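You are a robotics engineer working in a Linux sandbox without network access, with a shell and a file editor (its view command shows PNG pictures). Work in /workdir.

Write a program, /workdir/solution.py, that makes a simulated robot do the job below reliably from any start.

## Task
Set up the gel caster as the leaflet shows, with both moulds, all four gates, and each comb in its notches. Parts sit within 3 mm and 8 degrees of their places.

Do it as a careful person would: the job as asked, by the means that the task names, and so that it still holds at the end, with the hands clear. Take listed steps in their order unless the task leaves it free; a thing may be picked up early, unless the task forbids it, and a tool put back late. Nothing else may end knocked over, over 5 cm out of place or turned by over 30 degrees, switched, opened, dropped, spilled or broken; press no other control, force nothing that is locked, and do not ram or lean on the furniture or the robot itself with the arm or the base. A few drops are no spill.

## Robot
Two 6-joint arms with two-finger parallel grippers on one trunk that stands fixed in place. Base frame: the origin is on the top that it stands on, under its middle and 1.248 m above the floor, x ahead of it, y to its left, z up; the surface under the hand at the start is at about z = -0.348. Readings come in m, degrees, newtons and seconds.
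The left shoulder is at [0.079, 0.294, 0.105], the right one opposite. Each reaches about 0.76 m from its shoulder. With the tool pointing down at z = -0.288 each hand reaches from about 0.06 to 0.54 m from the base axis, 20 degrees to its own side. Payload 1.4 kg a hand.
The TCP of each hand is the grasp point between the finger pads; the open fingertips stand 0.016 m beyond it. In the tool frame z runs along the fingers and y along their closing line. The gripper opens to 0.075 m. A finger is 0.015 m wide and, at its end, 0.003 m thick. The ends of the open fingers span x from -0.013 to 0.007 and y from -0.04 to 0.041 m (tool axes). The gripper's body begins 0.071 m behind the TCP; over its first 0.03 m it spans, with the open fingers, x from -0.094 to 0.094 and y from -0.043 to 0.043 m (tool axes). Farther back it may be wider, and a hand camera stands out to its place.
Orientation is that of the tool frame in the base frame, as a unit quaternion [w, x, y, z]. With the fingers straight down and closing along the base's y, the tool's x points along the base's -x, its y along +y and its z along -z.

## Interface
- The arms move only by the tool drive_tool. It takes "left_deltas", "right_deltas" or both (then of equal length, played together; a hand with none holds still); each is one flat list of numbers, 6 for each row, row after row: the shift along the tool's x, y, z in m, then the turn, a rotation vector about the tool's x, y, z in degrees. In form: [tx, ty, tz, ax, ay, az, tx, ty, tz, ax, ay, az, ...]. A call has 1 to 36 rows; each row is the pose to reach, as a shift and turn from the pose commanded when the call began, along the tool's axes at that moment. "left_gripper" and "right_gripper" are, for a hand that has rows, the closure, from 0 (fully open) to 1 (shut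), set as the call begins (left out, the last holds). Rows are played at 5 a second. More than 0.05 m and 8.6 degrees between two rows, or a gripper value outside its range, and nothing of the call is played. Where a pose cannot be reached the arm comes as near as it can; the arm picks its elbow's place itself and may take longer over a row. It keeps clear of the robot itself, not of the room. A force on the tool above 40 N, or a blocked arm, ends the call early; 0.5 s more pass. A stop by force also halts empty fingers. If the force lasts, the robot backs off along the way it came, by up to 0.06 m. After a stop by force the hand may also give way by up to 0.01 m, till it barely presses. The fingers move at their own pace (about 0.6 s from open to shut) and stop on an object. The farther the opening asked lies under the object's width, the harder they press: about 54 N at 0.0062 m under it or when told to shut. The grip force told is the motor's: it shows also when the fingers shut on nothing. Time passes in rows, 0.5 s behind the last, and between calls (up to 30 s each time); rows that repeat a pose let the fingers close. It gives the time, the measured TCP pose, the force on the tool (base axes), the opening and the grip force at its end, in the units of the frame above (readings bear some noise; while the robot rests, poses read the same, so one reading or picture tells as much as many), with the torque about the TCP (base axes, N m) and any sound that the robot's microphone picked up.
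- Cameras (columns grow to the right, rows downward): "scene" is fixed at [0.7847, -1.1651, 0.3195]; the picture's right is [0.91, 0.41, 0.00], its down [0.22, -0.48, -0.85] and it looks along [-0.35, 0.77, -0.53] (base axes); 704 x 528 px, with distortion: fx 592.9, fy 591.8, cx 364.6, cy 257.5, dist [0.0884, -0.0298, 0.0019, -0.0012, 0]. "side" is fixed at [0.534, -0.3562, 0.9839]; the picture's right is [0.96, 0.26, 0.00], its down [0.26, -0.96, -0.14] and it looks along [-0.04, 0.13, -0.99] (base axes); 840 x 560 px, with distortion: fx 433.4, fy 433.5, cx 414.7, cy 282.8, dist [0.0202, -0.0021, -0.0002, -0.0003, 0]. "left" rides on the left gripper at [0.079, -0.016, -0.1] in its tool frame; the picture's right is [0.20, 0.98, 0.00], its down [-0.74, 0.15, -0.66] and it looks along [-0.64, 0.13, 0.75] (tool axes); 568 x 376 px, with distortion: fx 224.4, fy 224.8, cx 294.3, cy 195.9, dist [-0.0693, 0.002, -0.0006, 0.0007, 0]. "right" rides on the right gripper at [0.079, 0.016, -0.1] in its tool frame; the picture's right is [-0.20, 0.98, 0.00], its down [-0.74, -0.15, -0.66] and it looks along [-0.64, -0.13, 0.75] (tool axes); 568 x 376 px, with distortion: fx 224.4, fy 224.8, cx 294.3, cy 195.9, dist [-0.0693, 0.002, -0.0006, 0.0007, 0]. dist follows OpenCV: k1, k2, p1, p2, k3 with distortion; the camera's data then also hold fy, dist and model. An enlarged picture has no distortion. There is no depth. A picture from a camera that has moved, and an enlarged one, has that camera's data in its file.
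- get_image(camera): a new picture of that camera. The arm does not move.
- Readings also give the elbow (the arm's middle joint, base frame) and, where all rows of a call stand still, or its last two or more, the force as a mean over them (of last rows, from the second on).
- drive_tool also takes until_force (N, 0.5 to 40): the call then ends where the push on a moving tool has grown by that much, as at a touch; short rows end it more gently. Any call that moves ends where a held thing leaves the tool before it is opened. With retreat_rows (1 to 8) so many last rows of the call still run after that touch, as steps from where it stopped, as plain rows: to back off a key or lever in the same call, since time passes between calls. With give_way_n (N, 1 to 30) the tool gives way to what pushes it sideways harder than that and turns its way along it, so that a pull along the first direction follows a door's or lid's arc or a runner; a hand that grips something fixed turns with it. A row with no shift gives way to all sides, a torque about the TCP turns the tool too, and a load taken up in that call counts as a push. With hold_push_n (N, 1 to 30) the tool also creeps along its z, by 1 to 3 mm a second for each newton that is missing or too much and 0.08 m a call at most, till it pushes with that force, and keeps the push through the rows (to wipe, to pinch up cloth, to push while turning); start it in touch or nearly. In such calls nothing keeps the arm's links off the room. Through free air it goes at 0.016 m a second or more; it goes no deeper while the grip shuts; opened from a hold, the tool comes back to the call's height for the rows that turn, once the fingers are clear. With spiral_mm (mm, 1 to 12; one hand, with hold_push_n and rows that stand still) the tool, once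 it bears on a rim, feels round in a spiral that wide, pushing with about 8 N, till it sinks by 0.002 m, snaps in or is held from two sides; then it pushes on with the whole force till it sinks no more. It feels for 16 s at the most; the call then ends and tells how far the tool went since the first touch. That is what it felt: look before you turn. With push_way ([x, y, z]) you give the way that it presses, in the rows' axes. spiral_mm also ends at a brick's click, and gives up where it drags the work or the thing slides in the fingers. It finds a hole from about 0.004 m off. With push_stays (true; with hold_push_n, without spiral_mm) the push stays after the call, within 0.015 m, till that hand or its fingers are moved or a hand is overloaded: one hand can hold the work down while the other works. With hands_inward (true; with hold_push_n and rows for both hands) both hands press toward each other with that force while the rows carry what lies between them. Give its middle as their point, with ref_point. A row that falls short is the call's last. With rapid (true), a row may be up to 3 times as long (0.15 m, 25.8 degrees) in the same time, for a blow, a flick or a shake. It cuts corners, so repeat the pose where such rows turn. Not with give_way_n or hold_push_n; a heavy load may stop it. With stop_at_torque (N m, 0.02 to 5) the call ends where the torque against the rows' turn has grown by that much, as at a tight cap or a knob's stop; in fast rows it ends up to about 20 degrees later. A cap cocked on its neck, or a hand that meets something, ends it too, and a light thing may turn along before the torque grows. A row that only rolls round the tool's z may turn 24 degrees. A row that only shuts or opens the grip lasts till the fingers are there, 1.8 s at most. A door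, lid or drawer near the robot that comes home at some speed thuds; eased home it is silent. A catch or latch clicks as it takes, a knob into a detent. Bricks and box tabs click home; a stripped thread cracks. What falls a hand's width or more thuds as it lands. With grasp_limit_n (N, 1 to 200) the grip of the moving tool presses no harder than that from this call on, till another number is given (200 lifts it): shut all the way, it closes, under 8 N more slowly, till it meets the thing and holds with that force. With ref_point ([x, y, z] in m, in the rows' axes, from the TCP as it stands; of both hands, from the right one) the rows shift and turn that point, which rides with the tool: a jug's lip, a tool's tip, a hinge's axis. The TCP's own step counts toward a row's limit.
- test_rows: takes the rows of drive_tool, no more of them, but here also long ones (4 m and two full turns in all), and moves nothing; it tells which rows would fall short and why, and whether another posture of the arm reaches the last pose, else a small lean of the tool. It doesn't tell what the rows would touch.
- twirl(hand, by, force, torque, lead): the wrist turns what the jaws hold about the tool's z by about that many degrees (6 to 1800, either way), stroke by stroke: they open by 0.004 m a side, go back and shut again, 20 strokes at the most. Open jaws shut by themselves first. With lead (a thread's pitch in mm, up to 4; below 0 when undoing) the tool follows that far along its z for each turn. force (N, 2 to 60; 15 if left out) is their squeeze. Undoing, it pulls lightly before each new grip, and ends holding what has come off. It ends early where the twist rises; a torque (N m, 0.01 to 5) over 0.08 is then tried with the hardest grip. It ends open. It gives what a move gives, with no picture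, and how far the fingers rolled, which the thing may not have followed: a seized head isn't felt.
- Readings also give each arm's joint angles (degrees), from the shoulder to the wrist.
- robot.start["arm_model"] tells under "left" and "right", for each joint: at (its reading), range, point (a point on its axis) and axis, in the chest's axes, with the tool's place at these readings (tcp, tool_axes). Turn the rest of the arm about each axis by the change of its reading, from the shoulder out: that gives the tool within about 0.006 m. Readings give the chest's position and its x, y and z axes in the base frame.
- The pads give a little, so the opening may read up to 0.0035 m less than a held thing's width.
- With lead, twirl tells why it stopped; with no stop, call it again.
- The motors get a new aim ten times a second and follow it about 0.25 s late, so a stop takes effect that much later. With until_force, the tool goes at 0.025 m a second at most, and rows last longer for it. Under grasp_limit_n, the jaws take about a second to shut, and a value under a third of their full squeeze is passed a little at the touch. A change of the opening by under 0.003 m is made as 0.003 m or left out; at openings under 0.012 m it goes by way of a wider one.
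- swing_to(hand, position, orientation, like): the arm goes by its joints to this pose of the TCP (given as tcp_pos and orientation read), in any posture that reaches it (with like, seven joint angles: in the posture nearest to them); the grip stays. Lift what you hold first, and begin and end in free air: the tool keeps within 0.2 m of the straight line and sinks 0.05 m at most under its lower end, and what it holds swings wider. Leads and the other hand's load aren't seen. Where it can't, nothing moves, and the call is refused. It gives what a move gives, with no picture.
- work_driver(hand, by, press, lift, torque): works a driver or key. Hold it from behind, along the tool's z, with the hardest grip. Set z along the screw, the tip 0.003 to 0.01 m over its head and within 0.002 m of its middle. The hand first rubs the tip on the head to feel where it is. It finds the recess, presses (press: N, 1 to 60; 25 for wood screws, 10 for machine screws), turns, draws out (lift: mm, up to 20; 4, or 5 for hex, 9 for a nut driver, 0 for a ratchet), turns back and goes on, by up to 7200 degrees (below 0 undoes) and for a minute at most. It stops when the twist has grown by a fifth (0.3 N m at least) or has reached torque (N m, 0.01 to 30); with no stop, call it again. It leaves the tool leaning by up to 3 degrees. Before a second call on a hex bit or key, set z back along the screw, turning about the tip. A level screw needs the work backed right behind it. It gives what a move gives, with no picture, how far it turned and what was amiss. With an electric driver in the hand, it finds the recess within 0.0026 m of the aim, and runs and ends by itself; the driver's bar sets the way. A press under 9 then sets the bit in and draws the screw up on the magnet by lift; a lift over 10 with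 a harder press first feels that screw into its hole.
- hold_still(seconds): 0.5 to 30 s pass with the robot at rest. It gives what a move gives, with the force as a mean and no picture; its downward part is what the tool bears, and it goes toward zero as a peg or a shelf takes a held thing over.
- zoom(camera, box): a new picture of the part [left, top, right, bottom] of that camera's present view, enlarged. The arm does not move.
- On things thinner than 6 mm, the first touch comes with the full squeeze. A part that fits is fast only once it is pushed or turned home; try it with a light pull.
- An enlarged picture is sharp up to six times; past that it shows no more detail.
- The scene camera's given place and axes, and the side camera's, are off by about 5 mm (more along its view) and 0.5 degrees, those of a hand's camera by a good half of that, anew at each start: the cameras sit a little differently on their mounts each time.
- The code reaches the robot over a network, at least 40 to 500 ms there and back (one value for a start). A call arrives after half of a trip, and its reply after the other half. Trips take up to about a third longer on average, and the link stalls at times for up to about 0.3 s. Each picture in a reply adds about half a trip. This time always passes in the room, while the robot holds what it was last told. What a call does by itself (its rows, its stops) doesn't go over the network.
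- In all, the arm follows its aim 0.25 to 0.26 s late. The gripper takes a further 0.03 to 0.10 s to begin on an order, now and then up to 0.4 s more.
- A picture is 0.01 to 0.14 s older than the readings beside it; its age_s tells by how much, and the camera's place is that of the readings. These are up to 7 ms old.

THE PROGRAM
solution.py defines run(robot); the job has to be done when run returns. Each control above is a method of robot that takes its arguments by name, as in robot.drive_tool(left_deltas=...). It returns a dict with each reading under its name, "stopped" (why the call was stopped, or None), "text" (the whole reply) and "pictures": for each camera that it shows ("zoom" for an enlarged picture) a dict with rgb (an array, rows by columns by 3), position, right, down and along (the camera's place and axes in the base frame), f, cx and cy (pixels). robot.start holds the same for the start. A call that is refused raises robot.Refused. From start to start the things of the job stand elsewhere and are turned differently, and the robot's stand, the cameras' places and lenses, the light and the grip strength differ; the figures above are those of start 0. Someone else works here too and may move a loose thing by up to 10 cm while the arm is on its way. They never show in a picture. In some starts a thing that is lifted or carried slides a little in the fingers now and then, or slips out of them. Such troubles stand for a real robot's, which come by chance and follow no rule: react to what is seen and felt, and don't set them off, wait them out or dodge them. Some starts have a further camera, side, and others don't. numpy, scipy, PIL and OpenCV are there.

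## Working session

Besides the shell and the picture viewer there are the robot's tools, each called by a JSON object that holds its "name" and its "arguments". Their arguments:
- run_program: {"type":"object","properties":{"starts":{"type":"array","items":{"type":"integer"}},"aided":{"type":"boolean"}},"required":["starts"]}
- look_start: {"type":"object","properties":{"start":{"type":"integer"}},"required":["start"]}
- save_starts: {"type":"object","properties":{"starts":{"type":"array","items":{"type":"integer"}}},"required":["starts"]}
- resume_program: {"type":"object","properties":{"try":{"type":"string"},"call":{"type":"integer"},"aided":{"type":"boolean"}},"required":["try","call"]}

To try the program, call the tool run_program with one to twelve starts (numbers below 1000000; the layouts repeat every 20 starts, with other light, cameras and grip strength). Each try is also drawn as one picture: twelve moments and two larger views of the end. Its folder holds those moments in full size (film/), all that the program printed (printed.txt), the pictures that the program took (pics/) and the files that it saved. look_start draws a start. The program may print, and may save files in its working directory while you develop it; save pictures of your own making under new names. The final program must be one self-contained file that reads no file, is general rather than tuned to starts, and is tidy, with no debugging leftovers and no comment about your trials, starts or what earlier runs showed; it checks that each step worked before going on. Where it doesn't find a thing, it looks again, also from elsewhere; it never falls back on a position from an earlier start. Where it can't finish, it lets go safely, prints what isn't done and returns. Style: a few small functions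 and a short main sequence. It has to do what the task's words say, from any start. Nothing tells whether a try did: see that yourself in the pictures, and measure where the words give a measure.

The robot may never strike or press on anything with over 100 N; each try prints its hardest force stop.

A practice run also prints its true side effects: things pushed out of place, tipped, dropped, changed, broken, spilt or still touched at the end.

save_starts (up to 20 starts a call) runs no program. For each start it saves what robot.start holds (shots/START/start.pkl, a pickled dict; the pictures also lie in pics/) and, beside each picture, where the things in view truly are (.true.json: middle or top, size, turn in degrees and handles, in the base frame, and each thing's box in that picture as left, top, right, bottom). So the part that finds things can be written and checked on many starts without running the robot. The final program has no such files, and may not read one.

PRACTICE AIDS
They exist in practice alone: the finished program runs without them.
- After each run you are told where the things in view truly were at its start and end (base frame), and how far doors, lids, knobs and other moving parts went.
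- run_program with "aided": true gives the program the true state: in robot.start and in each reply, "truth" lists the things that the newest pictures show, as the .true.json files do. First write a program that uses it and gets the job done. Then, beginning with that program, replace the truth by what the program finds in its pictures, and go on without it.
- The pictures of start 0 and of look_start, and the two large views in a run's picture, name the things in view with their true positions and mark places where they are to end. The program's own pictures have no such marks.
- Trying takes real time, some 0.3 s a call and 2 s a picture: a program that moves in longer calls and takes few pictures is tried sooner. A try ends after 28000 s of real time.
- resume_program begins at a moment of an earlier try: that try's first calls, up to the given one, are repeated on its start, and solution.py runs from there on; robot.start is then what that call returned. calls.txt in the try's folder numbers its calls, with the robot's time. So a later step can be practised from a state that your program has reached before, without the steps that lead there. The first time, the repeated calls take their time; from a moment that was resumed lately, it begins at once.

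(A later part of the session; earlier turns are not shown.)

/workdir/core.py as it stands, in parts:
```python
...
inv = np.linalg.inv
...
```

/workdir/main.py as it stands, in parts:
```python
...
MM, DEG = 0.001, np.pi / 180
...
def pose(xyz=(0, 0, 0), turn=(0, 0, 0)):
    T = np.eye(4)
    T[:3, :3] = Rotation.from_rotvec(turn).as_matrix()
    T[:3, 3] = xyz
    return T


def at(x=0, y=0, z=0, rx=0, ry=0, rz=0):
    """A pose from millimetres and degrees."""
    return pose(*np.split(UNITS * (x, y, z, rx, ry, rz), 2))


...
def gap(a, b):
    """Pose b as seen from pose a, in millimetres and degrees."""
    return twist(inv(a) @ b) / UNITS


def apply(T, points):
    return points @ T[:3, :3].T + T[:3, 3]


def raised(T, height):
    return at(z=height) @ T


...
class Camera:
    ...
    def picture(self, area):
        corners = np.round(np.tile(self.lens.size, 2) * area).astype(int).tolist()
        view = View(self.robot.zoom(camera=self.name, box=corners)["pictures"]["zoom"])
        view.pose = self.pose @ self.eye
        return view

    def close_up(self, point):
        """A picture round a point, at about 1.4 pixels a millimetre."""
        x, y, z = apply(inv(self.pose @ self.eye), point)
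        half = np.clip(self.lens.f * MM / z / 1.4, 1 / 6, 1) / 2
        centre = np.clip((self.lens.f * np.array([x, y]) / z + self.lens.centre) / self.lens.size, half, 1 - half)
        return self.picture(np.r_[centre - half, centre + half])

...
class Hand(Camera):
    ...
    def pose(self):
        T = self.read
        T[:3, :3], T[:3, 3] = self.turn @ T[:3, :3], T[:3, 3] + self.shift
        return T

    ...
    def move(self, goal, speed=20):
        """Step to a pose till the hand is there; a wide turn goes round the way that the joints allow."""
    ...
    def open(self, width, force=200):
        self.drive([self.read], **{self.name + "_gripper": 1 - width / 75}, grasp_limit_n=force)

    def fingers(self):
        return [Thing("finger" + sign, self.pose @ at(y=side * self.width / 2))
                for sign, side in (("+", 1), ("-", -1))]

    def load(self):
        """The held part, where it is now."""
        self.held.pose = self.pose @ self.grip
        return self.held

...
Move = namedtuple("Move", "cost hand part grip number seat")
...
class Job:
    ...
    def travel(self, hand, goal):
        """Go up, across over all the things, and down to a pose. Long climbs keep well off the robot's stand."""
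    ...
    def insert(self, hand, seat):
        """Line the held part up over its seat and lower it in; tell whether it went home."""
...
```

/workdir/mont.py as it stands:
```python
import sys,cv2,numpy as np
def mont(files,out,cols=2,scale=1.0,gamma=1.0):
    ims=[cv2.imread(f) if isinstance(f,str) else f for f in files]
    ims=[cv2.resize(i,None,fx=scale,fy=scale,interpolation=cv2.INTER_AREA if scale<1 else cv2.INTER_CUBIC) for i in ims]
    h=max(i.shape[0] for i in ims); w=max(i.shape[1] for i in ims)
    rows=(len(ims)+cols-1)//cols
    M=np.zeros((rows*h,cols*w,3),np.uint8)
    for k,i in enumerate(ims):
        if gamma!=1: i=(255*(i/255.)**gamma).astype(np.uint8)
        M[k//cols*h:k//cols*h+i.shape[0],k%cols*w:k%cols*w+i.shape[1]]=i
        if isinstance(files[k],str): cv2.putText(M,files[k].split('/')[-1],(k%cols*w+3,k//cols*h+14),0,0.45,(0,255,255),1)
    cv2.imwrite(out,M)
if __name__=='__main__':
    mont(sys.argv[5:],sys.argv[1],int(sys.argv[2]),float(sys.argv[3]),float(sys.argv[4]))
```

{"name": "run_program", "arguments": {"starts": [8000,8002,8004,8006,8008,8009,8010,8012,8013,8014,8019,8031]}}

```text
start 8000: the program ran to its end; ended at 457 s after 277 calls; force stops 0; side effects: none; picture: runs/035_start8000/film.png
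truly, at the start (base frame, m): gel mould middle [0.353, -0.155, -0.329], turned 90.0 degrees; casting gate middle [0.409, -0.28, -0.316], turned 90.0 degrees; coarse comb middle [0.409, 0.36, -0.315], turned 90.0 degrees; casting gate middle [0.365, -0.28, -0.316], turned 90.0 degrees; fine comb middle [0.365, 0.36, -0.315], turned 90.0 degrees; gel mould middle [0.353, 0.235, -0.329], turned 90.0 degrees; casting gate middle [0.321, -0.28, -0.316], turned 90.0 degrees; fine comb middle [0.277, 0.36, -0.315], turned 90.0 degrees; casting gate middle [0.277, -0.28, -0.316], turned 90.0 degrees; coarse comb middle [0.321, 0.36, -0.315], turned 90.0 degrees; foil cap middle [0.035, -0.225, -0.182], turned -85.0 degrees
truly, at the end (base frame, m): gel mould middle [0.353, -0.016, -0.315], turned 90.0 degrees; casting gate middle [0.407, -0.016, -0.31], turned 90.0 degrees; coarse comb middle [0.409, 0.36, -0.315], turned 90.0 degrees; casting gate middle [0.3, -0.016, -0.31], turned 90.0 degrees; fine comb middle [0.353, -0.015, -0.302], turned 90.0 degrees; gel mould middle [0.353, 0.096, -0.315], turned 90.0 degrees; casting gate middle [0.3, 0.096, -0.31], turned 90.0 degrees; fine comb middle [0.277, 0.36, -0.315], turned 90.0 degrees; casting gate middle [0.407, 0.097, -0.31], turned 90.0 degrees; coarse comb middle [0.333, 0.086, -0.283], turned 88.0 degrees; foil cap middle [0.035, -0.225, -0.182], turned -85.0 degrees; remote control middle [-0.02, -0.515, 0.01], turned -98.0 degrees; comb holder middle [0.343, 0.36, -0.328], turned 90.0 degrees; gate holder middle [0.343, -0.28, -0.334], turned 90.0 degrees
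truly, parts that move: film box flap turns from 0 (shut) to 120 (open) degrees: 16 at the start, 16 to 16 on the way, 16 at the end
Stopped: a coarse comb has fallen over.
Not in place: coarse comb, fine comb, coarse comb

start 8002: the program ran to its end; ended at 632 s after 400 calls; force stops 0; side effects: none; picture: runs/035_start8002/film.png
truly, at the start (base frame, m): gel mould middle [0.353, -0.105, -0.329], turned 90.0 degrees; casting gate middle [0.409, -0.23, -0.316], turned 90.0 degrees; coarse comb middle [0.409, 0.41, -0.315], turned 90.0 degrees; casting gate middle [0.365, -0.23, -0.316], turned 90.0 degrees; fine comb middle [0.365, 0.41, -0.315], turned 90.0 degrees; gel mould middle [0.353, 0.285, -0.329], turned 90.0 degrees; casting gate middle [0.321, -0.23, -0.316], turned 90.0 degrees; fine comb middle [0.277, 0.41, -0.315], turned 90.0 degrees; casting gate middle [0.277, -0.23, -0.316], turned 90.0 degrees; coarse comb middle [0.321, 0.41, -0.315], turned 90.0 degrees
truly, at the end (base frame, m): gel mould middle [0.354, 0.034, -0.315], turned 90.0 degrees; casting gate middle [0.407, 0.146, -0.31], turned 90.0 degrees; coarse comb middle [0.322, 0.034, -0.302], turned 90.0 degrees; casting gate middle [0.407, 0.034, -0.31], turned 90.0 degrees; fine comb middle [0.354, 0.034, -0.302], turned 90.0 degrees; gel mould middle [0.354, 0.146, -0.315], turned 90.0 degrees; casting gate middle [0.3, 0.034, -0.31], turned 90.0 degrees; fine comb middle [0.321, 0.148, -0.302], turned 90.0 degrees; casting gate middle [0.3, 0.146, -0.31], turned 90.0 degrees; coarse comb middle [0.353, 0.147, -0.302], turned 90.0 degrees; remote control middle [-0.02, -0.465, 0.01], turned -98.0 degrees; comb holder middle [0.345, 0.41, -0.328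], turned 90.0 degrees; gate holder middle [0.34, -0.23, -0.334], turned 90.0 degrees
truly, parts that move: film box flap turns from 0 (shut) to 120 (open) degrees: 16 at the start, 16 to 16 on the way, 16 at the end; rear unit fourth drawer slides from 0 (shut) to 300 (open) mm: 0 at the start, 0 to 0 on the way, 0 at the end
The gel caster is set up.

start 8004: the program ran to its end; ended at 689 s after 397 calls; force stops 0; side effects: none; picture: runs/035_start8004/film.png
truly, at the start (base frame, m): gel mould middle [0.297, 0.105, 0.019], turned -90.0 degrees; casting gate middle [0.241, 0.23, 0.032], turned -90.0 degrees; coarse comb middle [0.241, -0.41, 0.033], turned -90.0 degrees; casting gate middle [0.285, 0.23, 0.032], turned -90.0 degrees; fine comb middle [0.285, -0.41, 0.033], turned -90.0 degrees; gel mould middle [0.297, -0.285, 0.019], turned -90.0 degrees; casting gate middle [0.329, 0.23, 0.032], turned -90.0 degrees; fine comb middle [0.373, -0.41, 0.033], turned -90.0 degrees; casting gate middle [0.373, 0.23, 0.032], turned -90.0 degrees; coarse comb middle [0.329, -0.41, 0.033], turned -90.0 degrees; gate holder middle [0.307, 0.23, 0.014], turned -90.0 degrees; comb holder middle [0.307, -0.41, 0.02], turned -90.0 degrees; gel caster middle [0.288, -0.09, 0.023], turned -90.0 degrees; gel kit tray middle [0.307, -0.09, 0.006], turned -90.0 degrees; leaflet middle [0.26, 0.607, 0.133], turned -68.0 degrees; foil cap middle [0.615, 0.175, 0.166], turned 95.0 degrees
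truly, at the end (base frame, m): gel mould middle [0.297, -0.033, 0.033], turned -90.0 degrees; casting gate middle [0.243, -0.145, 0.038], turned -90.0 degrees; coarse comb middle [0.297, -0.147, 0.046], turned -90.0 degrees; casting gate middle [0.244, -0.033, 0.038], turned -90.0 degrees; fine comb middle [0.329, -0.147, 0.046], turned -90.0 degrees; gel mould middle [0.297, -0.146, 0.033], turned -90.0 degrees; casting gate middle [0.351, -0.147, 0.038], turned -90.0 degrees; fine comb middle [0.297, -0.034, 0.046], turned -91.0 degrees; casting gate middle [0.35, -0.033, 0.038], turned -90.0 degrees; coarse comb middle [0.329, -0.034, 0.046], turned -90.0 degrees; comb holder middle [0.311, -0.41, 0.02], turned -90.0 degrees; gate holder middle [0.31, 0.23, 0.014], turned -90.0 degrees; foil cap middle [0.615, 0.175, 0.166], turned 95.0 degrees; conical flask middle [0.615, 0.175, 0.088], turned 95.0 degrees; gel caster middle [0.288, -0.09, 0.023], turned -90.0 degrees; gel kit tray middle [0.307, -0.09, 0.006], turned -90.0 degrees
truly, parts that move: film box flap turns from 0 (shut) to 120 (open) degrees: 16 at the start, 16 to 16 on the way, 16 at the end; rear unit fourth drawer slides from 0 (shut) to 300 (open) mm: 0 at the start, 0 to 0 on the way, 0 at the end
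The gel caster is set up.

start 8006: the program ran to its end; ended at 567 s after 348 calls; force stops 0; side effects: none; picture: runs/035_start8006/film.png
truly, at the start (base frame, m): gel mould middle [0.353, -0.255, -0.329], turned 90.0 degrees; casting gate middle [0.409, -0.38, -0.316], turned 90.0 degrees; coarse comb middle [0.409, 0.26, -0.315], turned 90.0 degrees; casting gate middle [0.365, -0.38, -0.316], turned 90.0 degrees; fine comb middle [0.365, 0.26, -0.315], turned 90.0 degrees; gel mould middle [0.353, 0.135, -0.329], turned 90.0 degrees; casting gate middle [0.321, -0.38, -0.316], turned 90.0 degrees; fine comb middle [0.277, 0.26, -0.315], turned 90.0 degrees; casting gate middle [0.277, -0.38, -0.316], turned 90.0 degrees; coarse comb middle [0.321, 0.26, -0.315], turned 90.0 degrees
truly, at the end (base frame, m): gel mould middle [0.353, -0.117, -0.315], turned 90.0 degrees; casting gate middle [0.407, -0.117, -0.31], turned 90.0 degrees; coarse comb middle [0.354, -0.005, -0.302], turned 90.0 degrees; casting gate middle [0.406, -0.004, -0.31], turned 90.0 degrees; fine comb middle [0.321, -0.003, -0.302], turned 90.0 degrees; gel mould middle [0.354, -0.005, -0.315], turned 90.0 degrees; casting gate middle [0.3, -0.005, -0.31], turned 90.0 degrees; fine comb middle [0.353, -0.118, -0.302], turned 90.0 degrees; casting gate middle [0.299, -0.117, -0.31], turned 90.0 degrees; coarse comb middle [0.321, -0.117, -0.302], turned 90.0 degrees; foil cap middle [0.035, -0.325, -0.182], turned -85.0 degrees; remote control middle [-0.02, -0.615, 0.01], turned -98.0 degrees; comb holder middle [0.343, 0.26, -0.328], turned 90.0 degrees; gate holder middle [0.343, -0.38, -0.334], turned 90.0 degrees
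truly, parts that move: film box flap turns from 0 (shut) to 120 (open) degrees: 16 at the start, 16 to 16 on the way, 16 at the end; rear unit fourth drawer slides from 0 (shut) to 300 (open) mm: 0 at the start, 0 to 0 on the way, 0 at the end
The gel caster is set up.

start 8008: the program ran to its end; ended at 540 s after 348 calls; force stops 0; side effects: none; picture: runs/035_start8008/film.png
truly, at the start (base frame, m): gel mould middle [0.403, -0.205, -0.329], turned 90.0 degrees; casting gate middle [0.459, -0.33, -0.316], turned 90.0 degrees; coarse comb middle [0.459, 0.31, -0.315], turned 90.0 degrees; casting gate middle [0.415, -0.33, -0.316], turned 90.0 degrees; fine comb middle [0.415, 0.31, -0.315], turned 90.0 degrees; gel mould middle [0.403, 0.185, -0.329], turned 90.0 degrees; casting gate middle [0.371, -0.33, -0.316], turned 90.0 degrees; fine comb middle [0.327, 0.31, -0.315], turned 90.0 degrees; casting gate middle [0.327, -0.33, -0.316], turned 90.0 degrees; coarse comb middle [0.371, 0.31, -0.315], turned 90.0 degrees; foil cap middle [0.085, -0.275, -0.182], turned -85.0 degrees; film box flap middle [0.006, 0.182, -0.211], turned to 16.0 degrees (shut 0.0, open 120.0)
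truly, at the end (base frame, m): gel mould middle [0.403, -0.066, -0.315], turned 90.0 degrees; casting gate middle [0.457, -0.066, -0.31], turned 90.0 degrees; coarse comb middle [0.403, 0.046, -0.302], turned 90.0 degrees; casting gate middle [0.35, -0.066, -0.31], turned 90.0 degrees; fine comb middle [0.372, 0.047, -0.302], turned 90.0 degrees; gel mould middle [0.403, 0.046, -0.315], turned 90.0 degrees; casting gate middle [0.457, 0.046, -0.31], turned 90.0 degrees; fine comb middle [0.404, -0.068, -0.302], turned 90.0 degrees; casting gate middle [0.35, 0.046, -0.31], turned 90.0 degrees; coarse comb middle [0.371, -0.066, -0.302], turned 90.0 degrees; foil cap middle [0.085, -0.275, -0.182], turned -85.0 degrees; remote control middle [0.03, -0.565, 0.01], turned -98.0 degrees; comb holder middle [0.391, 0.31, -0.328], turned 90.0 degrees; gate holder middle [0.395, -0.33, -0.334], turned 90.0 degrees
truly, parts that move: film box flap turns from 0 (shut) to 120 (open) degrees: 16 at the start, 16 to 16 on the way, 16 at the end
The gel caster is set up.

start 8009: the program ran to its end; ended at 617 s after 339 calls; force stops 0; side effects: none; picture: runs/035_start8009/film.png
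truly, at the start (base frame, m): gel mould middle [0.297, 0.205, 0.019], turned -90.0 degrees; casting gate middle [0.241, 0.33, 0.032], turned -90.0 degrees; coarse comb middle [0.241, -0.31, 0.033], turned -90.0 degrees; casting gate middle [0.285, 0.33, 0.032], turned -90.0 degrees; fine comb middle [0.285, -0.31, 0.033], turned -90.0 degrees; gel mould middle [0.297, -0.185, 0.019], turned -90.0 degrees; casting gate middle [0.329, 0.33, 0.032], turned -90.0 degrees; fine comb middle [0.373, -0.31, 0.033], turned -90.0 degrees; casting gate middle [0.373, 0.33, 0.032], turned -90.0 degrees; coarse comb middle [0.329, -0.31, 0.033], turned -90.0 degrees; comb holder middle [0.307, -0.31, 0.02], turned -90.0 degrees; gate holder middle [0.307, 0.33, 0.014], turned -90.0 degrees; foil cap middle [0.615, 0.275, 0.166], turned 95.0 degrees; gel caster middle [0.288, 0.01, 0.023], turned -90.0 degrees; gel kit tray middle [0.307, 0.01, 0.006], turned -90.0 degrees; conical flask middle [0.615, 0.275, 0.088], turned 95.0 degrees
truly, at the end (base frame, m): gel mould middle [0.297, 0.067, 0.033], turned -90.0 degrees; casting gate middle [0.35, 0.067, 0.038], turned -90.0 degrees; coarse comb middle [0.296, -0.046, 0.046], turned -90.0 degrees; casting gate middle [0.244, 0.067, 0.038], turned -90.0 degrees; fine comb middle [0.328, -0.047, 0.046], turned -90.0 degrees; gel mould middle [0.297, -0.046, 0.033], turned -90.0 degrees; casting gate middle [0.243, -0.045, 0.038], turned -90.0 degrees; fine comb middle [0.296, 0.066, 0.046], turned -90.0 degrees; casting gate middle [0.35, -0.045, 0.038], turned -90.0 degrees; coarse comb middle [0.329, 0.066, 0.046], turned -90.0 degrees; comb holder middle [0.313, -0.31, 0.02], turned -90.0 degrees; gate holder middle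 [0.312, 0.33, 0.014], turned -89.0 degrees; foil cap middle [0.615, 0.275, 0.166], turned 95.0 degrees; conical flask middle [0.615, 0.275, 0.088], turned 95.0 degrees; gel caster middle [0.288, 0.01, 0.023], turned -90.0 degrees; gel kit tray middle [0.307, 0.01, 0.006], turned -90.0 degrees
truly, parts that move: film box flap turns from 0 (shut) to 120 (open) degrees: 16 at the start, 16 to 16 on the way, 16 at the end; rear unit fourth drawer slides from 0 (shut) to 300 (open) mm: 0 at the start, 0 to 0 on the way, 0 at the end
The gel caster is set up.

start 8010: the program ran to its end; ended at 516 s after 347 calls; force stops 0; side effects: none; picture: runs/035_start8010/film.png
truly, at the start (base frame, m): gel mould middle [0.353, -0.155, -0.329], turned 90.0 degrees; casting gate middle [0.409, -0.28, -0.316], turned 90.0 degrees; coarse comb middle [0.409, 0.36, -0.315], turned 90.0 degrees; casting gate middle [0.365, -0.28, -0.316], turned 90.0 degrees; fine comb middle [0.365, 0.36, -0.315], turned 90.0 degrees; gel mould middle [0.353, 0.235, -0.329], turned 90.0 degrees; casting gate middle [0.321, -0.28, -0.316], turned 90.0 degrees; fine comb middle [0.277, 0.36, -0.315], turned 90.0 degrees; casting gate middle [0.277, -0.28, -0.316], turned 90.0 degrees; coarse comb middle [0.321, 0.36, -0.315], turned 90.0 degrees; foil cap middle [0.035, -0.225, -0.182], turned -85.0 degrees
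truly, at the end (base frame, m): gel mould middle [0.353, -0.016, -0.315], turned 90.0 degrees; casting gate middle [0.407, -0.017, -0.31], turned 90.0 degrees; coarse comb middle [0.353, 0.097, -0.302], turned 90.0 degrees; casting gate middle [0.3, -0.016, -0.31], turned 90.0 degrees; fine comb middle [0.353, -0.014, -0.302], turned 90.0 degrees; gel mould middle [0.353, 0.096, -0.315], turned 90.0 degrees; casting gate middle [0.3, 0.096, -0.31], turned 90.0 degrees; fine comb middle [0.321, 0.097, -0.302], turned 90.0 degrees; casting gate middle [0.407, 0.096, -0.31], turned 90.0 degrees; coarse comb middle [0.321, -0.015, -0.302], turned 90.0 degrees; foil cap middle [0.035, -0.225, -0.182], turned -85.0 degrees; remote control middle [-0.02, -0.515, 0.01], turned -98.0 degrees; comb holder middle [0.345, 0.36, -0.328], turned 89.0 degrees; gate holder middle [0.344, -0.281, -0.334], turned 90.0 degrees
truly, parts that move: film box flap turns from 0 (shut) to 120 (open) degrees: 16 at the start, 16 to 16 on the way, 16 at the end; rear unit fourth drawer slides from 0 (shut) to 300 (open) mm: 0 at the start, 0 to 0 on the way, 0 at the end
The gel caster is set up.

start 8012: the program ran to its end; ended at 621 s after 383 calls; force stops 0; side effects: none; picture: runs/035_start8012/film.png
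truly, at the start (base frame, m): gel mould middle [0.353, -0.155, -0.329], turned 90.0 degrees; casting gate middle [0.409, -0.28, -0.316], turned 90.0 degrees; coarse comb middle [0.409, 0.36, -0.315], turned 90.0 degrees; casting gate middle [0.365, -0.28, -0.316], turned 90.0 degrees; fine comb middle [0.365, 0.36, -0.315], turned 90.0 degrees; gel mould middle [0.353, 0.235, -0.329], turned 90.0 degrees; casting gate middle [0.321, -0.28, -0.316], turned 90.0 degrees; fine comb middle [0.277, 0.36, -0.315], turned 90.0 degrees; casting gate middle [0.277, -0.28, -0.316], turned 90.0 degrees; coarse comb middle [0.321, 0.36, -0.315], turned 90.0 degrees; foil cap middle [0.035, -0.225, -0.182], turned -85.0 degrees
truly, at the end (base frame, m): gel mould middle [0.354, -0.016, -0.315], turned 90.0 degrees; casting gate middle [0.407, -0.017, -0.31], turned 90.0 degrees; coarse comb middle [0.353, 0.096, -0.302], turned 90.0 degrees; casting gate middle [0.299, -0.017, -0.31], turned 90.0 degrees; fine comb middle [0.322, 0.095, -0.302], turned 90.0 degrees; gel mould middle [0.354, 0.096, -0.315], turned 90.0 degrees; casting gate middle [0.299, 0.095, -0.31], turned 90.0 degrees; fine comb middle [0.354, -0.016, -0.302], turned 90.0 degrees; casting gate middle [0.407, 0.096, -0.31], turned 90.0 degrees; coarse comb middle [0.322, -0.015, -0.302], turned 90.0 degrees; foil cap middle [0.035, -0.225, -0.182], turned -85.0 degrees; remote control middle [-0.02, -0.515, 0.01], turned -98.0 degrees; comb holder middle [0.342, 0.36, -0.328], turned 90.0 degrees; gate holder middle [0.341, -0.28, -0.334], turned 90.0 degrees
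truly, parts that move: film box flap turns from 0 (shut) to 120 (open) degrees: 16 at the start, 16 to 16 on the way, 16 at the end
The gel caster is set up.

start 8013: the program ran to its end; ended at 580 s after 371 calls; force stops 0; side effects: none; picture: runs/035_start8013/film.png
truly, at the start (base frame, m): gel mould middle [0.353, -0.155, -0.329], turned 90.0 degrees; casting gate middle [0.409, -0.28, -0.316], turned 90.0 degrees; coarse comb middle [0.409, 0.36, -0.315], turned 90.0 degrees; casting gate middle [0.365, -0.28, -0.316], turned 90.0 degrees; fine comb middle [0.365, 0.36, -0.315], turned 90.0 degrees; gel mould middle [0.353, 0.235, -0.329], turned 90.0 degrees; casting gate middle [0.321, -0.28, -0.316], turned 90.0 degrees; fine comb middle [0.277, 0.36, -0.315], turned 90.0 degrees; casting gate middle [0.277, -0.28, -0.316], turned 90.0 degrees; coarse comb middle [0.321, 0.36, -0.315], turned 90.0 degrees; foil cap middle [0.035, -0.225, -0.182], turned -85.0 degrees
truly, at the end (base frame, m): gel mould middle [0.354, -0.016, -0.315], turned 90.0 degrees; casting gate middle [0.406, -0.017, -0.31], turned 90.0 degrees; coarse comb middle [0.353, 0.096, -0.302], turned 91.0 degrees; casting gate middle [0.299, -0.016, -0.31], turned 90.0 degrees; fine comb middle [0.354, -0.017, -0.302], turned 90.0 degrees; gel mould middle [0.353, 0.096, -0.315], turned 90.0 degrees; casting gate middle [0.3, 0.096, -0.31], turned 90.0 degrees; fine comb middle [0.322, 0.096, -0.302], turned 90.0 degrees; casting gate middle [0.407, 0.097, -0.31], turned 90.0 degrees; coarse comb middle [0.322, -0.015, -0.302], turned 90.0 degrees; foil cap middle [0.035, -0.225, -0.182], turned -85.0 degrees; remote control middle [-0.02, -0.515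, 0.01], turned -98.0 degrees; comb holder middle [0.341, 0.36, -0.328], turned 90.0 degrees; gate holder middle [0.342, -0.28, -0.334], turned 89.0 degrees
truly, parts that move: film box flap turns from 0 (shut) to 120 (open) degrees: 16 at the start, 16 to 16 on the way, 16 at the end
The gel caster is set up.

start 8014: the program ran to its end; ended at 632 s after 361 calls; force stops 0; side effects: none; picture: runs/035_start8014/film.png
truly, at the start (base frame, m): gel mould middle [0.353, -0.105, -0.329], turned 90.0 degrees; casting gate middle [0.409, -0.23, -0.316], turned 90.0 degrees; coarse comb middle [0.409, 0.41, -0.315], turned 90.0 degrees; casting gate middle [0.365, -0.23, -0.316], turned 90.0 degrees; fine comb middle [0.365, 0.41, -0.315], turned 90.0 degrees; gel mould middle [0.353, 0.285, -0.329], turned 90.0 degrees; casting gate middle [0.321, -0.23, -0.316], turned 90.0 degrees; fine comb middle [0.277, 0.41, -0.315], turned 90.0 degrees; casting gate middle [0.277, -0.23, -0.316], turned 90.0 degrees; coarse comb middle [0.321, 0.41, -0.315], turned 90.0 degrees; foil cap middle [0.035, -0.175, -0.182], turned -85.0 degrees
truly, at the end (base frame, m): gel mould middle [0.354, 0.034, -0.315], turned 90.0 degrees; casting gate middle [0.3, 0.034, -0.31], turned 90.0 degrees; coarse comb middle [0.322, 0.035, -0.302], turned 90.0 degrees; casting gate middle [0.407, 0.034, -0.31], turned 90.0 degrees; fine comb middle [0.354, 0.034, -0.302], turned 90.0 degrees; gel mould middle [0.353, 0.146, -0.315], turned 90.0 degrees; casting gate middle [0.3, 0.146, -0.31], turned 90.0 degrees; fine comb middle [0.321, 0.145, -0.302], turned 90.0 degrees; casting gate middle [0.407, 0.147, -0.31], turned 90.0 degrees; coarse comb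 middle [0.353, 0.145, -0.302], turned 90.0 degrees; foil cap middle [0.035, -0.175, -0.182], turned -85.0 degrees; remote control middle [-0.02, -0.465, 0.01], turned -98.0 degrees; comb holder middle [0.343, 0.41, -0.328], turned 90.0 degrees; gate holder middle [0.345, -0.231, -0.334], turned 90.0 degrees
truly, parts that move: film box flap turns from 0 (shut) to 120 (open) degrees: 16 at the start, 16 to 16 on the way, 16 at the end; rear unit fourth drawer slides from 0 (shut) to 300 (open) mm: 0 at the start, 0 to 0 on the way, 0 at the end
The gel caster is set up.

start 8019: the program ran to its end; ended at 629 s after 361 calls; force stops 0; side effects: none; picture: runs/035_start8019/film.png
truly, at the start (base frame, m): gel mould middle [0.297, 0.205, 0.019], turned -90.0 degrees; casting gate middle [0.241, 0.33, 0.032], turned -90.0 degrees; coarse comb middle [0.241, -0.31, 0.033], turned -90.0 degrees; casting gate middle [0.285, 0.33, 0.032], turned -90.0 degrees; fine comb middle [0.285, -0.31, 0.033], turned -90.0 degrees; gel mould middle [0.297, -0.185, 0.019], turned -90.0 degrees; casting gate middle [0.329, 0.33, 0.032], turned -90.0 degrees; fine comb middle [0.373, -0.31, 0.033], turned -90.0 degrees; casting gate middle [0.373, 0.33, 0.032], turned -90.0 degrees; coarse comb middle [0.329, -0.31, 0.033], turned -90.0 degrees; comb holder middle [0.307, -0.31, 0.02], turned -90.0 degrees; gate holder middle [0.307, 0.33, 0.014], turned -90.0 degrees; foil cap middle [0.615, 0.275, 0.166], turned 95.0 degrees; gel caster middle [0.288, 0.01, 0.023], turned -90.0 degrees; gel kit tray middle [0.307, 0.01, 0.006], turned -90.0 degrees; conical flask middle [0.615, 0.275, 0.088], turned 95.0 degrees
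truly, at the end (base frame, m): gel mould middle [0.298, 0.067, 0.033], turned -90.0 degrees; casting gate middle [0.244, 0.067, 0.038], turned -90.0 degrees; coarse comb middle [0.297, -0.046, 0.046], turned -90.0 degrees; casting gate middle [0.35, 0.067, 0.038], turned -90.0 degrees; fine comb middle [0.328, -0.048, 0.046], turned -90.0 degrees; gel mould middle [0.297, -0.046, 0.033], turned -90.0 degrees; casting gate middle [0.243, -0.045, 0.038], turned -90.0 degrees; fine comb middle [0.298, 0.066, 0.046], turned -90.0 degrees; casting gate middle [0.351, -0.047, 0.038], turned -90.0 degrees; coarse comb middle [0.33, 0.067, 0.046], turned -91.0 degrees; comb holder middle [0.31, -0.31, 0.02], turned -90.0 degrees; gate holder middle [0.31, 0.33, 0.014], turned -90.0 degrees; foil cap middle [0.615, 0.275, 0.166], turned 95.0 degrees; conical flask middle [0.615, 0.275, 0.088], turned 95.0 degrees; gel caster middle [0.288, 0.01, 0.023], turned -90.0 degrees; gel kit tray middle [0.307, 0.01, 0.006], turned -90.0 degrees
truly, parts that move: rear unit fourth drawer slides from 0 (shut) to 300 (open) mm: 0 at the start, 0 to 0 on the way, 0 at the end
The gel caster is set up.

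start 8031: the program ran to its end; ended at 721 s after 380 calls; force stops 0; side effects: none; picture: runs/035_start8031/film.png
truly, at the start (base frame, m): gel mould middle [0.403, -0.155, -0.329], turned 90.0 degrees; casting gate middle [0.459, -0.28, -0.316], turned 90.0 degrees; coarse comb middle [0.459, 0.36, -0.315], turned 90.0 degrees; casting gate middle [0.415, -0.28, -0.316], turned 90.0 degrees; fine comb middle [0.415, 0.36, -0.315], turned 90.0 degrees; gel mould middle [0.403, 0.235, -0.329], turned 90.0 degrees; casting gate middle [0.371, -0.28, -0.316], turned 90.0 degrees; fine comb middle [0.327, 0.36, -0.315], turned 90.0 degrees; casting gate middle [0.327, -0.28, -0.316], turned 90.0 degrees; coarse comb middle [0.371, 0.36, -0.315], turned 90.0 degrees; foil cap middle [0.085, -0.225, -0.182], turned -85.0 degrees
truly, at the end (base frame, m): gel mould middle [0.404, -0.016, -0.315], turned 90.0 degrees; casting gate middle [0.457, 0.097, -0.31], turned 90.0 degrees; coarse comb middle [0.404, 0.096, -0.302], turned 90.0 degrees; casting gate middle [0.35, -0.016, -0.31], turned 90.0 degrees; fine comb middle [0.371, 0.097, -0.302], turned 90.0 degrees; gel mould middle [0.403, 0.096, -0.315], turned 90.0 degrees; casting gate middle [0.456, -0.016, -0.31], turned 90.0 degrees; fine comb middle [0.404, -0.015, -0.302], turned 90.0 degrees; casting gate middle [0.35, 0.096, -0.31], turned 90.0 degrees; coarse comb middle [0.372, -0.016, -0.302], turned 90.0 degrees; foil cap middle [0.085, -0.225, -0.182], turned -85.0 degrees; remote control middle [0.03, -0.515, 0.01], turned -98.0 degrees; comb holder middle [0.391, 0.36, -0.328], turned 90.0 degrees; gate holder middle [0.392, -0.28, -0.334], turned 90.0 degrees
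truly, parts that move: film box flap turns from 0 (shut) to 120 (open) degrees: 16 at the start, 16 to 16 on the way, 16 at the end
The gel caster is set up.
```

```bash
cd /workdir && tail -22 runs/035_start8000/calls.txt | tr '\n' ';'; echo; ls runs/035_start8000/pics | grep png | tail -8 | tr '\n' ' '; python mont.py v/f8000.png 3 0.75 0.8 $(ls runs/035_start8000/pics/*.png | tail -6); for v in 3 4 5 6 7 8; do grep -n "hand.open(0" main_v$v.py; done
```

```text
256 411.4 s drive_tool;257 413.0 s drive_tool;258 413.2 s zoom;259 416.0 s drive_tool;260 417.0 s drive_tool;261 421.1 s drive_tool;262 421.2 s zoom;263 425.9 s drive_tool;264 426.0 s zoom;265 428.0 s drive_tool;266 428.1 s zoom;267 430.6 s drive_tool;268 432.3 s drive_tool;269 432.4 s zoom;270 434.5 s drive_tool;271 438.1 s drive_tool;272 439.4 s drive_tool;273 440.4 s drive_tool;274 440.5 s zoom;275 445.2 s drive_tool;276 445.4 s zoom;277 457.1 s drive_tool;
294_zoom.png 297_zoom.png 301_zoom.png 304_zoom.png 306_zoom.png 309_zoom.png 314_zoom.png 316_zoom.png 740:        hand.open(0, 20 if mould else 35)
749:        hand.open(0, 20 if mould else 35)
793:        hand.open(0, 20 if mould else 35)
797:        hand.open(0, 20 if mould else 35)
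864:        hand.open(0, 20 if part.kind == "mould" else 35)
865:        hand.open(0, 20 if part.kind == "mould" else 35)
```

View /workdir/v/f8000.png

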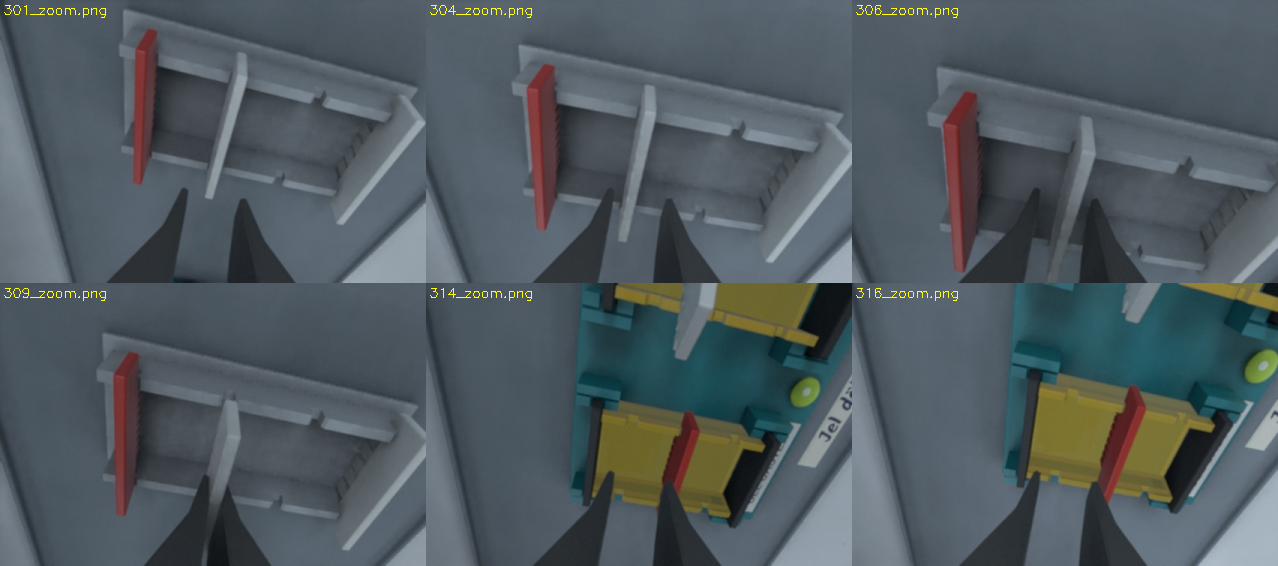

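```bash
cd /workdir && grep -B9 -A4 'left the tool' runs/034_start647/log.txt | head -16 | cut -c1-260; for d in runs/029_* runs/031_*; do echo == $d; cut -c1-330 $d/printed.txt | head -24; done; cat runs/031_*/solution.py | tail -30
```

```text
 L24 #96 r gate rack sc 0.78 corr [6.4 1.5 -5.5] base [334.7 -286.0 -92.7] hand [-13.4 -0.8 -21.5 -0.2 0.1 -0.1]
   #97 t149 r rows 6 d [12.7 -1.7 21.8 0.2 -0.1 0.1] F [-0.5 0.4 1.3] w 22.7 g 0  
 L25 #98 r gate rack sc 0.76 corr [6.8 1.5 -5.5] base [334.5 -287.3 -93.0] hand [0.2 -0.1 0.6 0.0 0.2 0.2]
    measure 0.72 [0.1 0.0 -0.0 0.0 -0.3 0.0] True
   #99 t151 r rows 2 d [0.0 0.0 0.0 -0.0 -0.0 0.0] F [-0.8 0.8 1.3] w 4.3 g 33  
   #100 t152 r rows 5 d [-14.0 2.8 -26.4 0.0 -0.0 -0.0] F [-0.3 0.2 -2.2] w 4.3 g 33  
    clings False gate rack 4 stayed 0.78 came 0.28
PLACE right [56.0 -53.5 17.0]
   #102 t154 r rows 5 d [-21.4 4.2 -40.2 0.0 -0.0 -0.0] F [0.5 -0.3 -2.3] w 4.3 g 33  
   #103 t159 r rows 18 d [-351.6 -111.0 174.8 -2.9 -0.3 -5.1] F [-0.3 -0.2 0.1] w 0.0 g 42 stopped in row 14 (right hand): the held thing left the tool; the commanded pose is now the measured one stopped in row 14 (right hand): the held thing left the tool; th
RELEASE caster [32.4 -14.6 69.9 0.5 0.7 0.3]
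   #104 t160 r rows 2 d [-0.0 0.0 0.0 -0.0 0.0 0.0] F [-0.3 0.1 -0.2] w 23.0 g 0  
   #105 t161 r rows 2 d [-0.0 0.0 -0.0 -0.0 -0.0 -0.0] F [0.1 -0.8 1.0] w 23.0 g 0  
 L26 #106 r caster sc 0.71 corr [2.7 2.2 -3.2] base [350.1 42.1 86.5]
== runs/029_start513
time_s: 602.9
left_tcp_pos: [0.3226, 0.0957, -0.2262]
left_orientation: [0.009, 0.705, 0.709, -0.034]
left_contact_force: [-0.2, 0.4, 0.7]
left_wrist_torque: [-0.01, -0.01, -0.02]
left_grip_width: 0.0
left_grip_force: 40.4
left_joint angles: [41.5, 58.7, 0.0, 108.6, 11.9, 86.0, -48.2]
left_elbow: [0.244, 0.1368, 0.2419]
right_tcp_pos: [0.3173, -0.2764, 0.1024]
right_orientation: [-0.015, -0.003, 0.999, -0.029]
right_contact_force: [0.6, 0.6, -1.0]
right_wrist_torque: [0.04, -0.04, 0.05]
right_grip_width: 0.0234
right_grip_force: 0.0
right_joint angles: [6.3, 8.6, 0.0, 100.9, 72.6, 93.2, 5.9]
right_elbow: [0.1191, -0.2929, 0.3659]
left joints allow a turn about the tool's z of: [70.0, -170.0]
chest position: [0.0, 0.0001, 0.1049]
chest axes: [[1.0, 0.0, 0.0], [0.0, 1.0, 0.0], [0.0, 0.0, 1.0]]
stopped in row 12 (left hand): the held thing left the tool; the commanded pose is now the measur
== runs/031_start7013
time_s: 482.6
left_tcp_pos: [0.3626, -0.0029, -0.2299]
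left_orientation: [0.015, 0.674, 0.738, -0.036]
left_contact_force: [0.5, 0.0, 0.5]
left_wrist_torque: [0.01, -0.03, -0.02]
left_grip_width: 0.0
left_grip_force: 41.1
left_joint angles: [47.0, 72.0, 0.0, 75.3, 30.6, 85.9, -37.7]
left_elbow: [0.245, 0.102, 0.1871]
left joints allow a turn about the tool's z of: [80.0, -160.0]
stops so far: 1, the hardest at 40 N
stopped in row 14 (left hand): the held thing left the tool; the commanded pose is now the measured one
def run(robot):
    print('\n'.join(l for l in robot.start['text'].split('\n') if not l.startswith(('right','chest'))))
```

```bash
cd /workdir && python mont.py v/nat.png 2 0.8 0.8 $(ls runs/028_start513/pics/*.png | tail -2) $(ls runs/030_start7013/pics/*.png | tail -2); ls runs/034_start647/film runs/034_start647 | grep -v "^[LC][0-9]" | tr '\n' ' '; python - <<'E'
import cv2
for n,s in (('034',647),('035',8000)):
    im=cv2.imread(f'/workdir/runs/{n}_start{s}/film.png'); print(im.shape)
E
```

```text
runs/034_start647: calls.txt film film.png log.txt pics printed.txt solution.py  runs/034_start647/film: 00_0s.png 01_12s.png 02_28s.png 03_41s.png 04_52s.png 05_69s.png 06_86s.png 07_97s.png 08_113s.png 09_128s.png 10_155s.png 11_171s.png (1000, 1280, 3)
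(1000, 1280, 3)
```

View /workdir/v/nat.png

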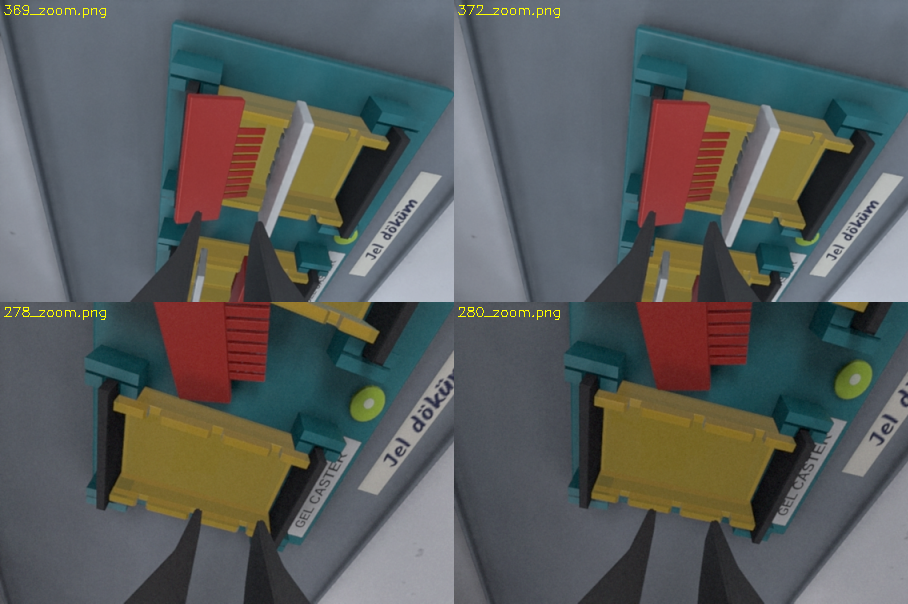

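```bash
cd /workdir && cat > inj6.py <<'E'
"""dev only: collect pictures of dropped plates (each one is left where it falls)"""
import os, pickle, dbg, main as m
from main import *
def go(robot):
    s=int(os.getcwd().split('start')[1]); rng=np.random.default_rng(s); count={}; N=[0]
    which=[(4,5,8),(3,6,7),(1,6,8),(2,5,7)][s%4]
    place=m.Job.place
    class Fell(Exception): pass
    def p(job,hand,seat):
        part=hand.held
        if part.kind!='mould': count[part]=count.get(part,0)+1
        if count.get(part)==1 and len(count) in which:
            goal=raised(job.caster.pose@seat,50)@inv(hand.grip); u=rng.uniform(0.1,1)**.5
            T=hand.pose@at(*gap(hand.pose,goal)*u); T[2,3]=(job.level+115)*MM
            job.travel(hand,T@at(rx=rng.normal()*1.5,ry=rng.normal()*4))
            hand.load(); hand.held=None; hand.open(23); raise Fell
        return place(job,hand,seat)
    m.Job.place=p
    carry=m.Job.carry
    def c(job,move):
        try: return carry(job,move)
        except Fell: pass
        hand,part=move.hand,move.part; x,y,_=part.pose[:3,3]/MM
        job.travel(hand,at(np.clip(x,310,340),y,min(job.level+180,130),ry=175))
        W,H=hand.lens.size; views=[hand.picture((0,0,1,1))]
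        known=[t for t in job.things if t is not part]
        tr=[(min(norm(np.array(t['centre'])-apply(k.pose,np.array([0,0,.017 if k.kind=='gate' else .0055]))) for k in known+[job.caster]),t) for t in dbg.S['truth'] if dbg.NAMES.get(t['name'])==part.kind and all(norm(np.array(t['centre'])-g)>.004 for g in gone)]
        true=max(tr,key=lambda a:a[0])[1] if tr else None
        if true: gone.append(np.array(true['centre'])); views.append(hand.close_up(np.array(true['centre'])))
        N[0]+=1
        pickle.dump(dict(kind=part.kind,last=part.pose,views=views,things=[(t.kind,t.pose) for t in known+hand.fingers()],level=job.level,true=true),open(f'E{N[0]}.pkl','wb'))
        job.things.remove(part); job.seated[move.number]=part
    gone=[]
    m.Job.carry=c
    plan=m.Job.plan
    m.Job.plan=lambda job,part,n: plan(job,part,n) if part in job.things else Move(1e3,None,part,None,n,None)
    dbg.go(robot)
E
cat > solution.py <<'E'
import sys; sys.path.insert(0,'/workdir')
import inj6
def run(robot): inj6.go(robot)
E
```

```text
(no output)
```

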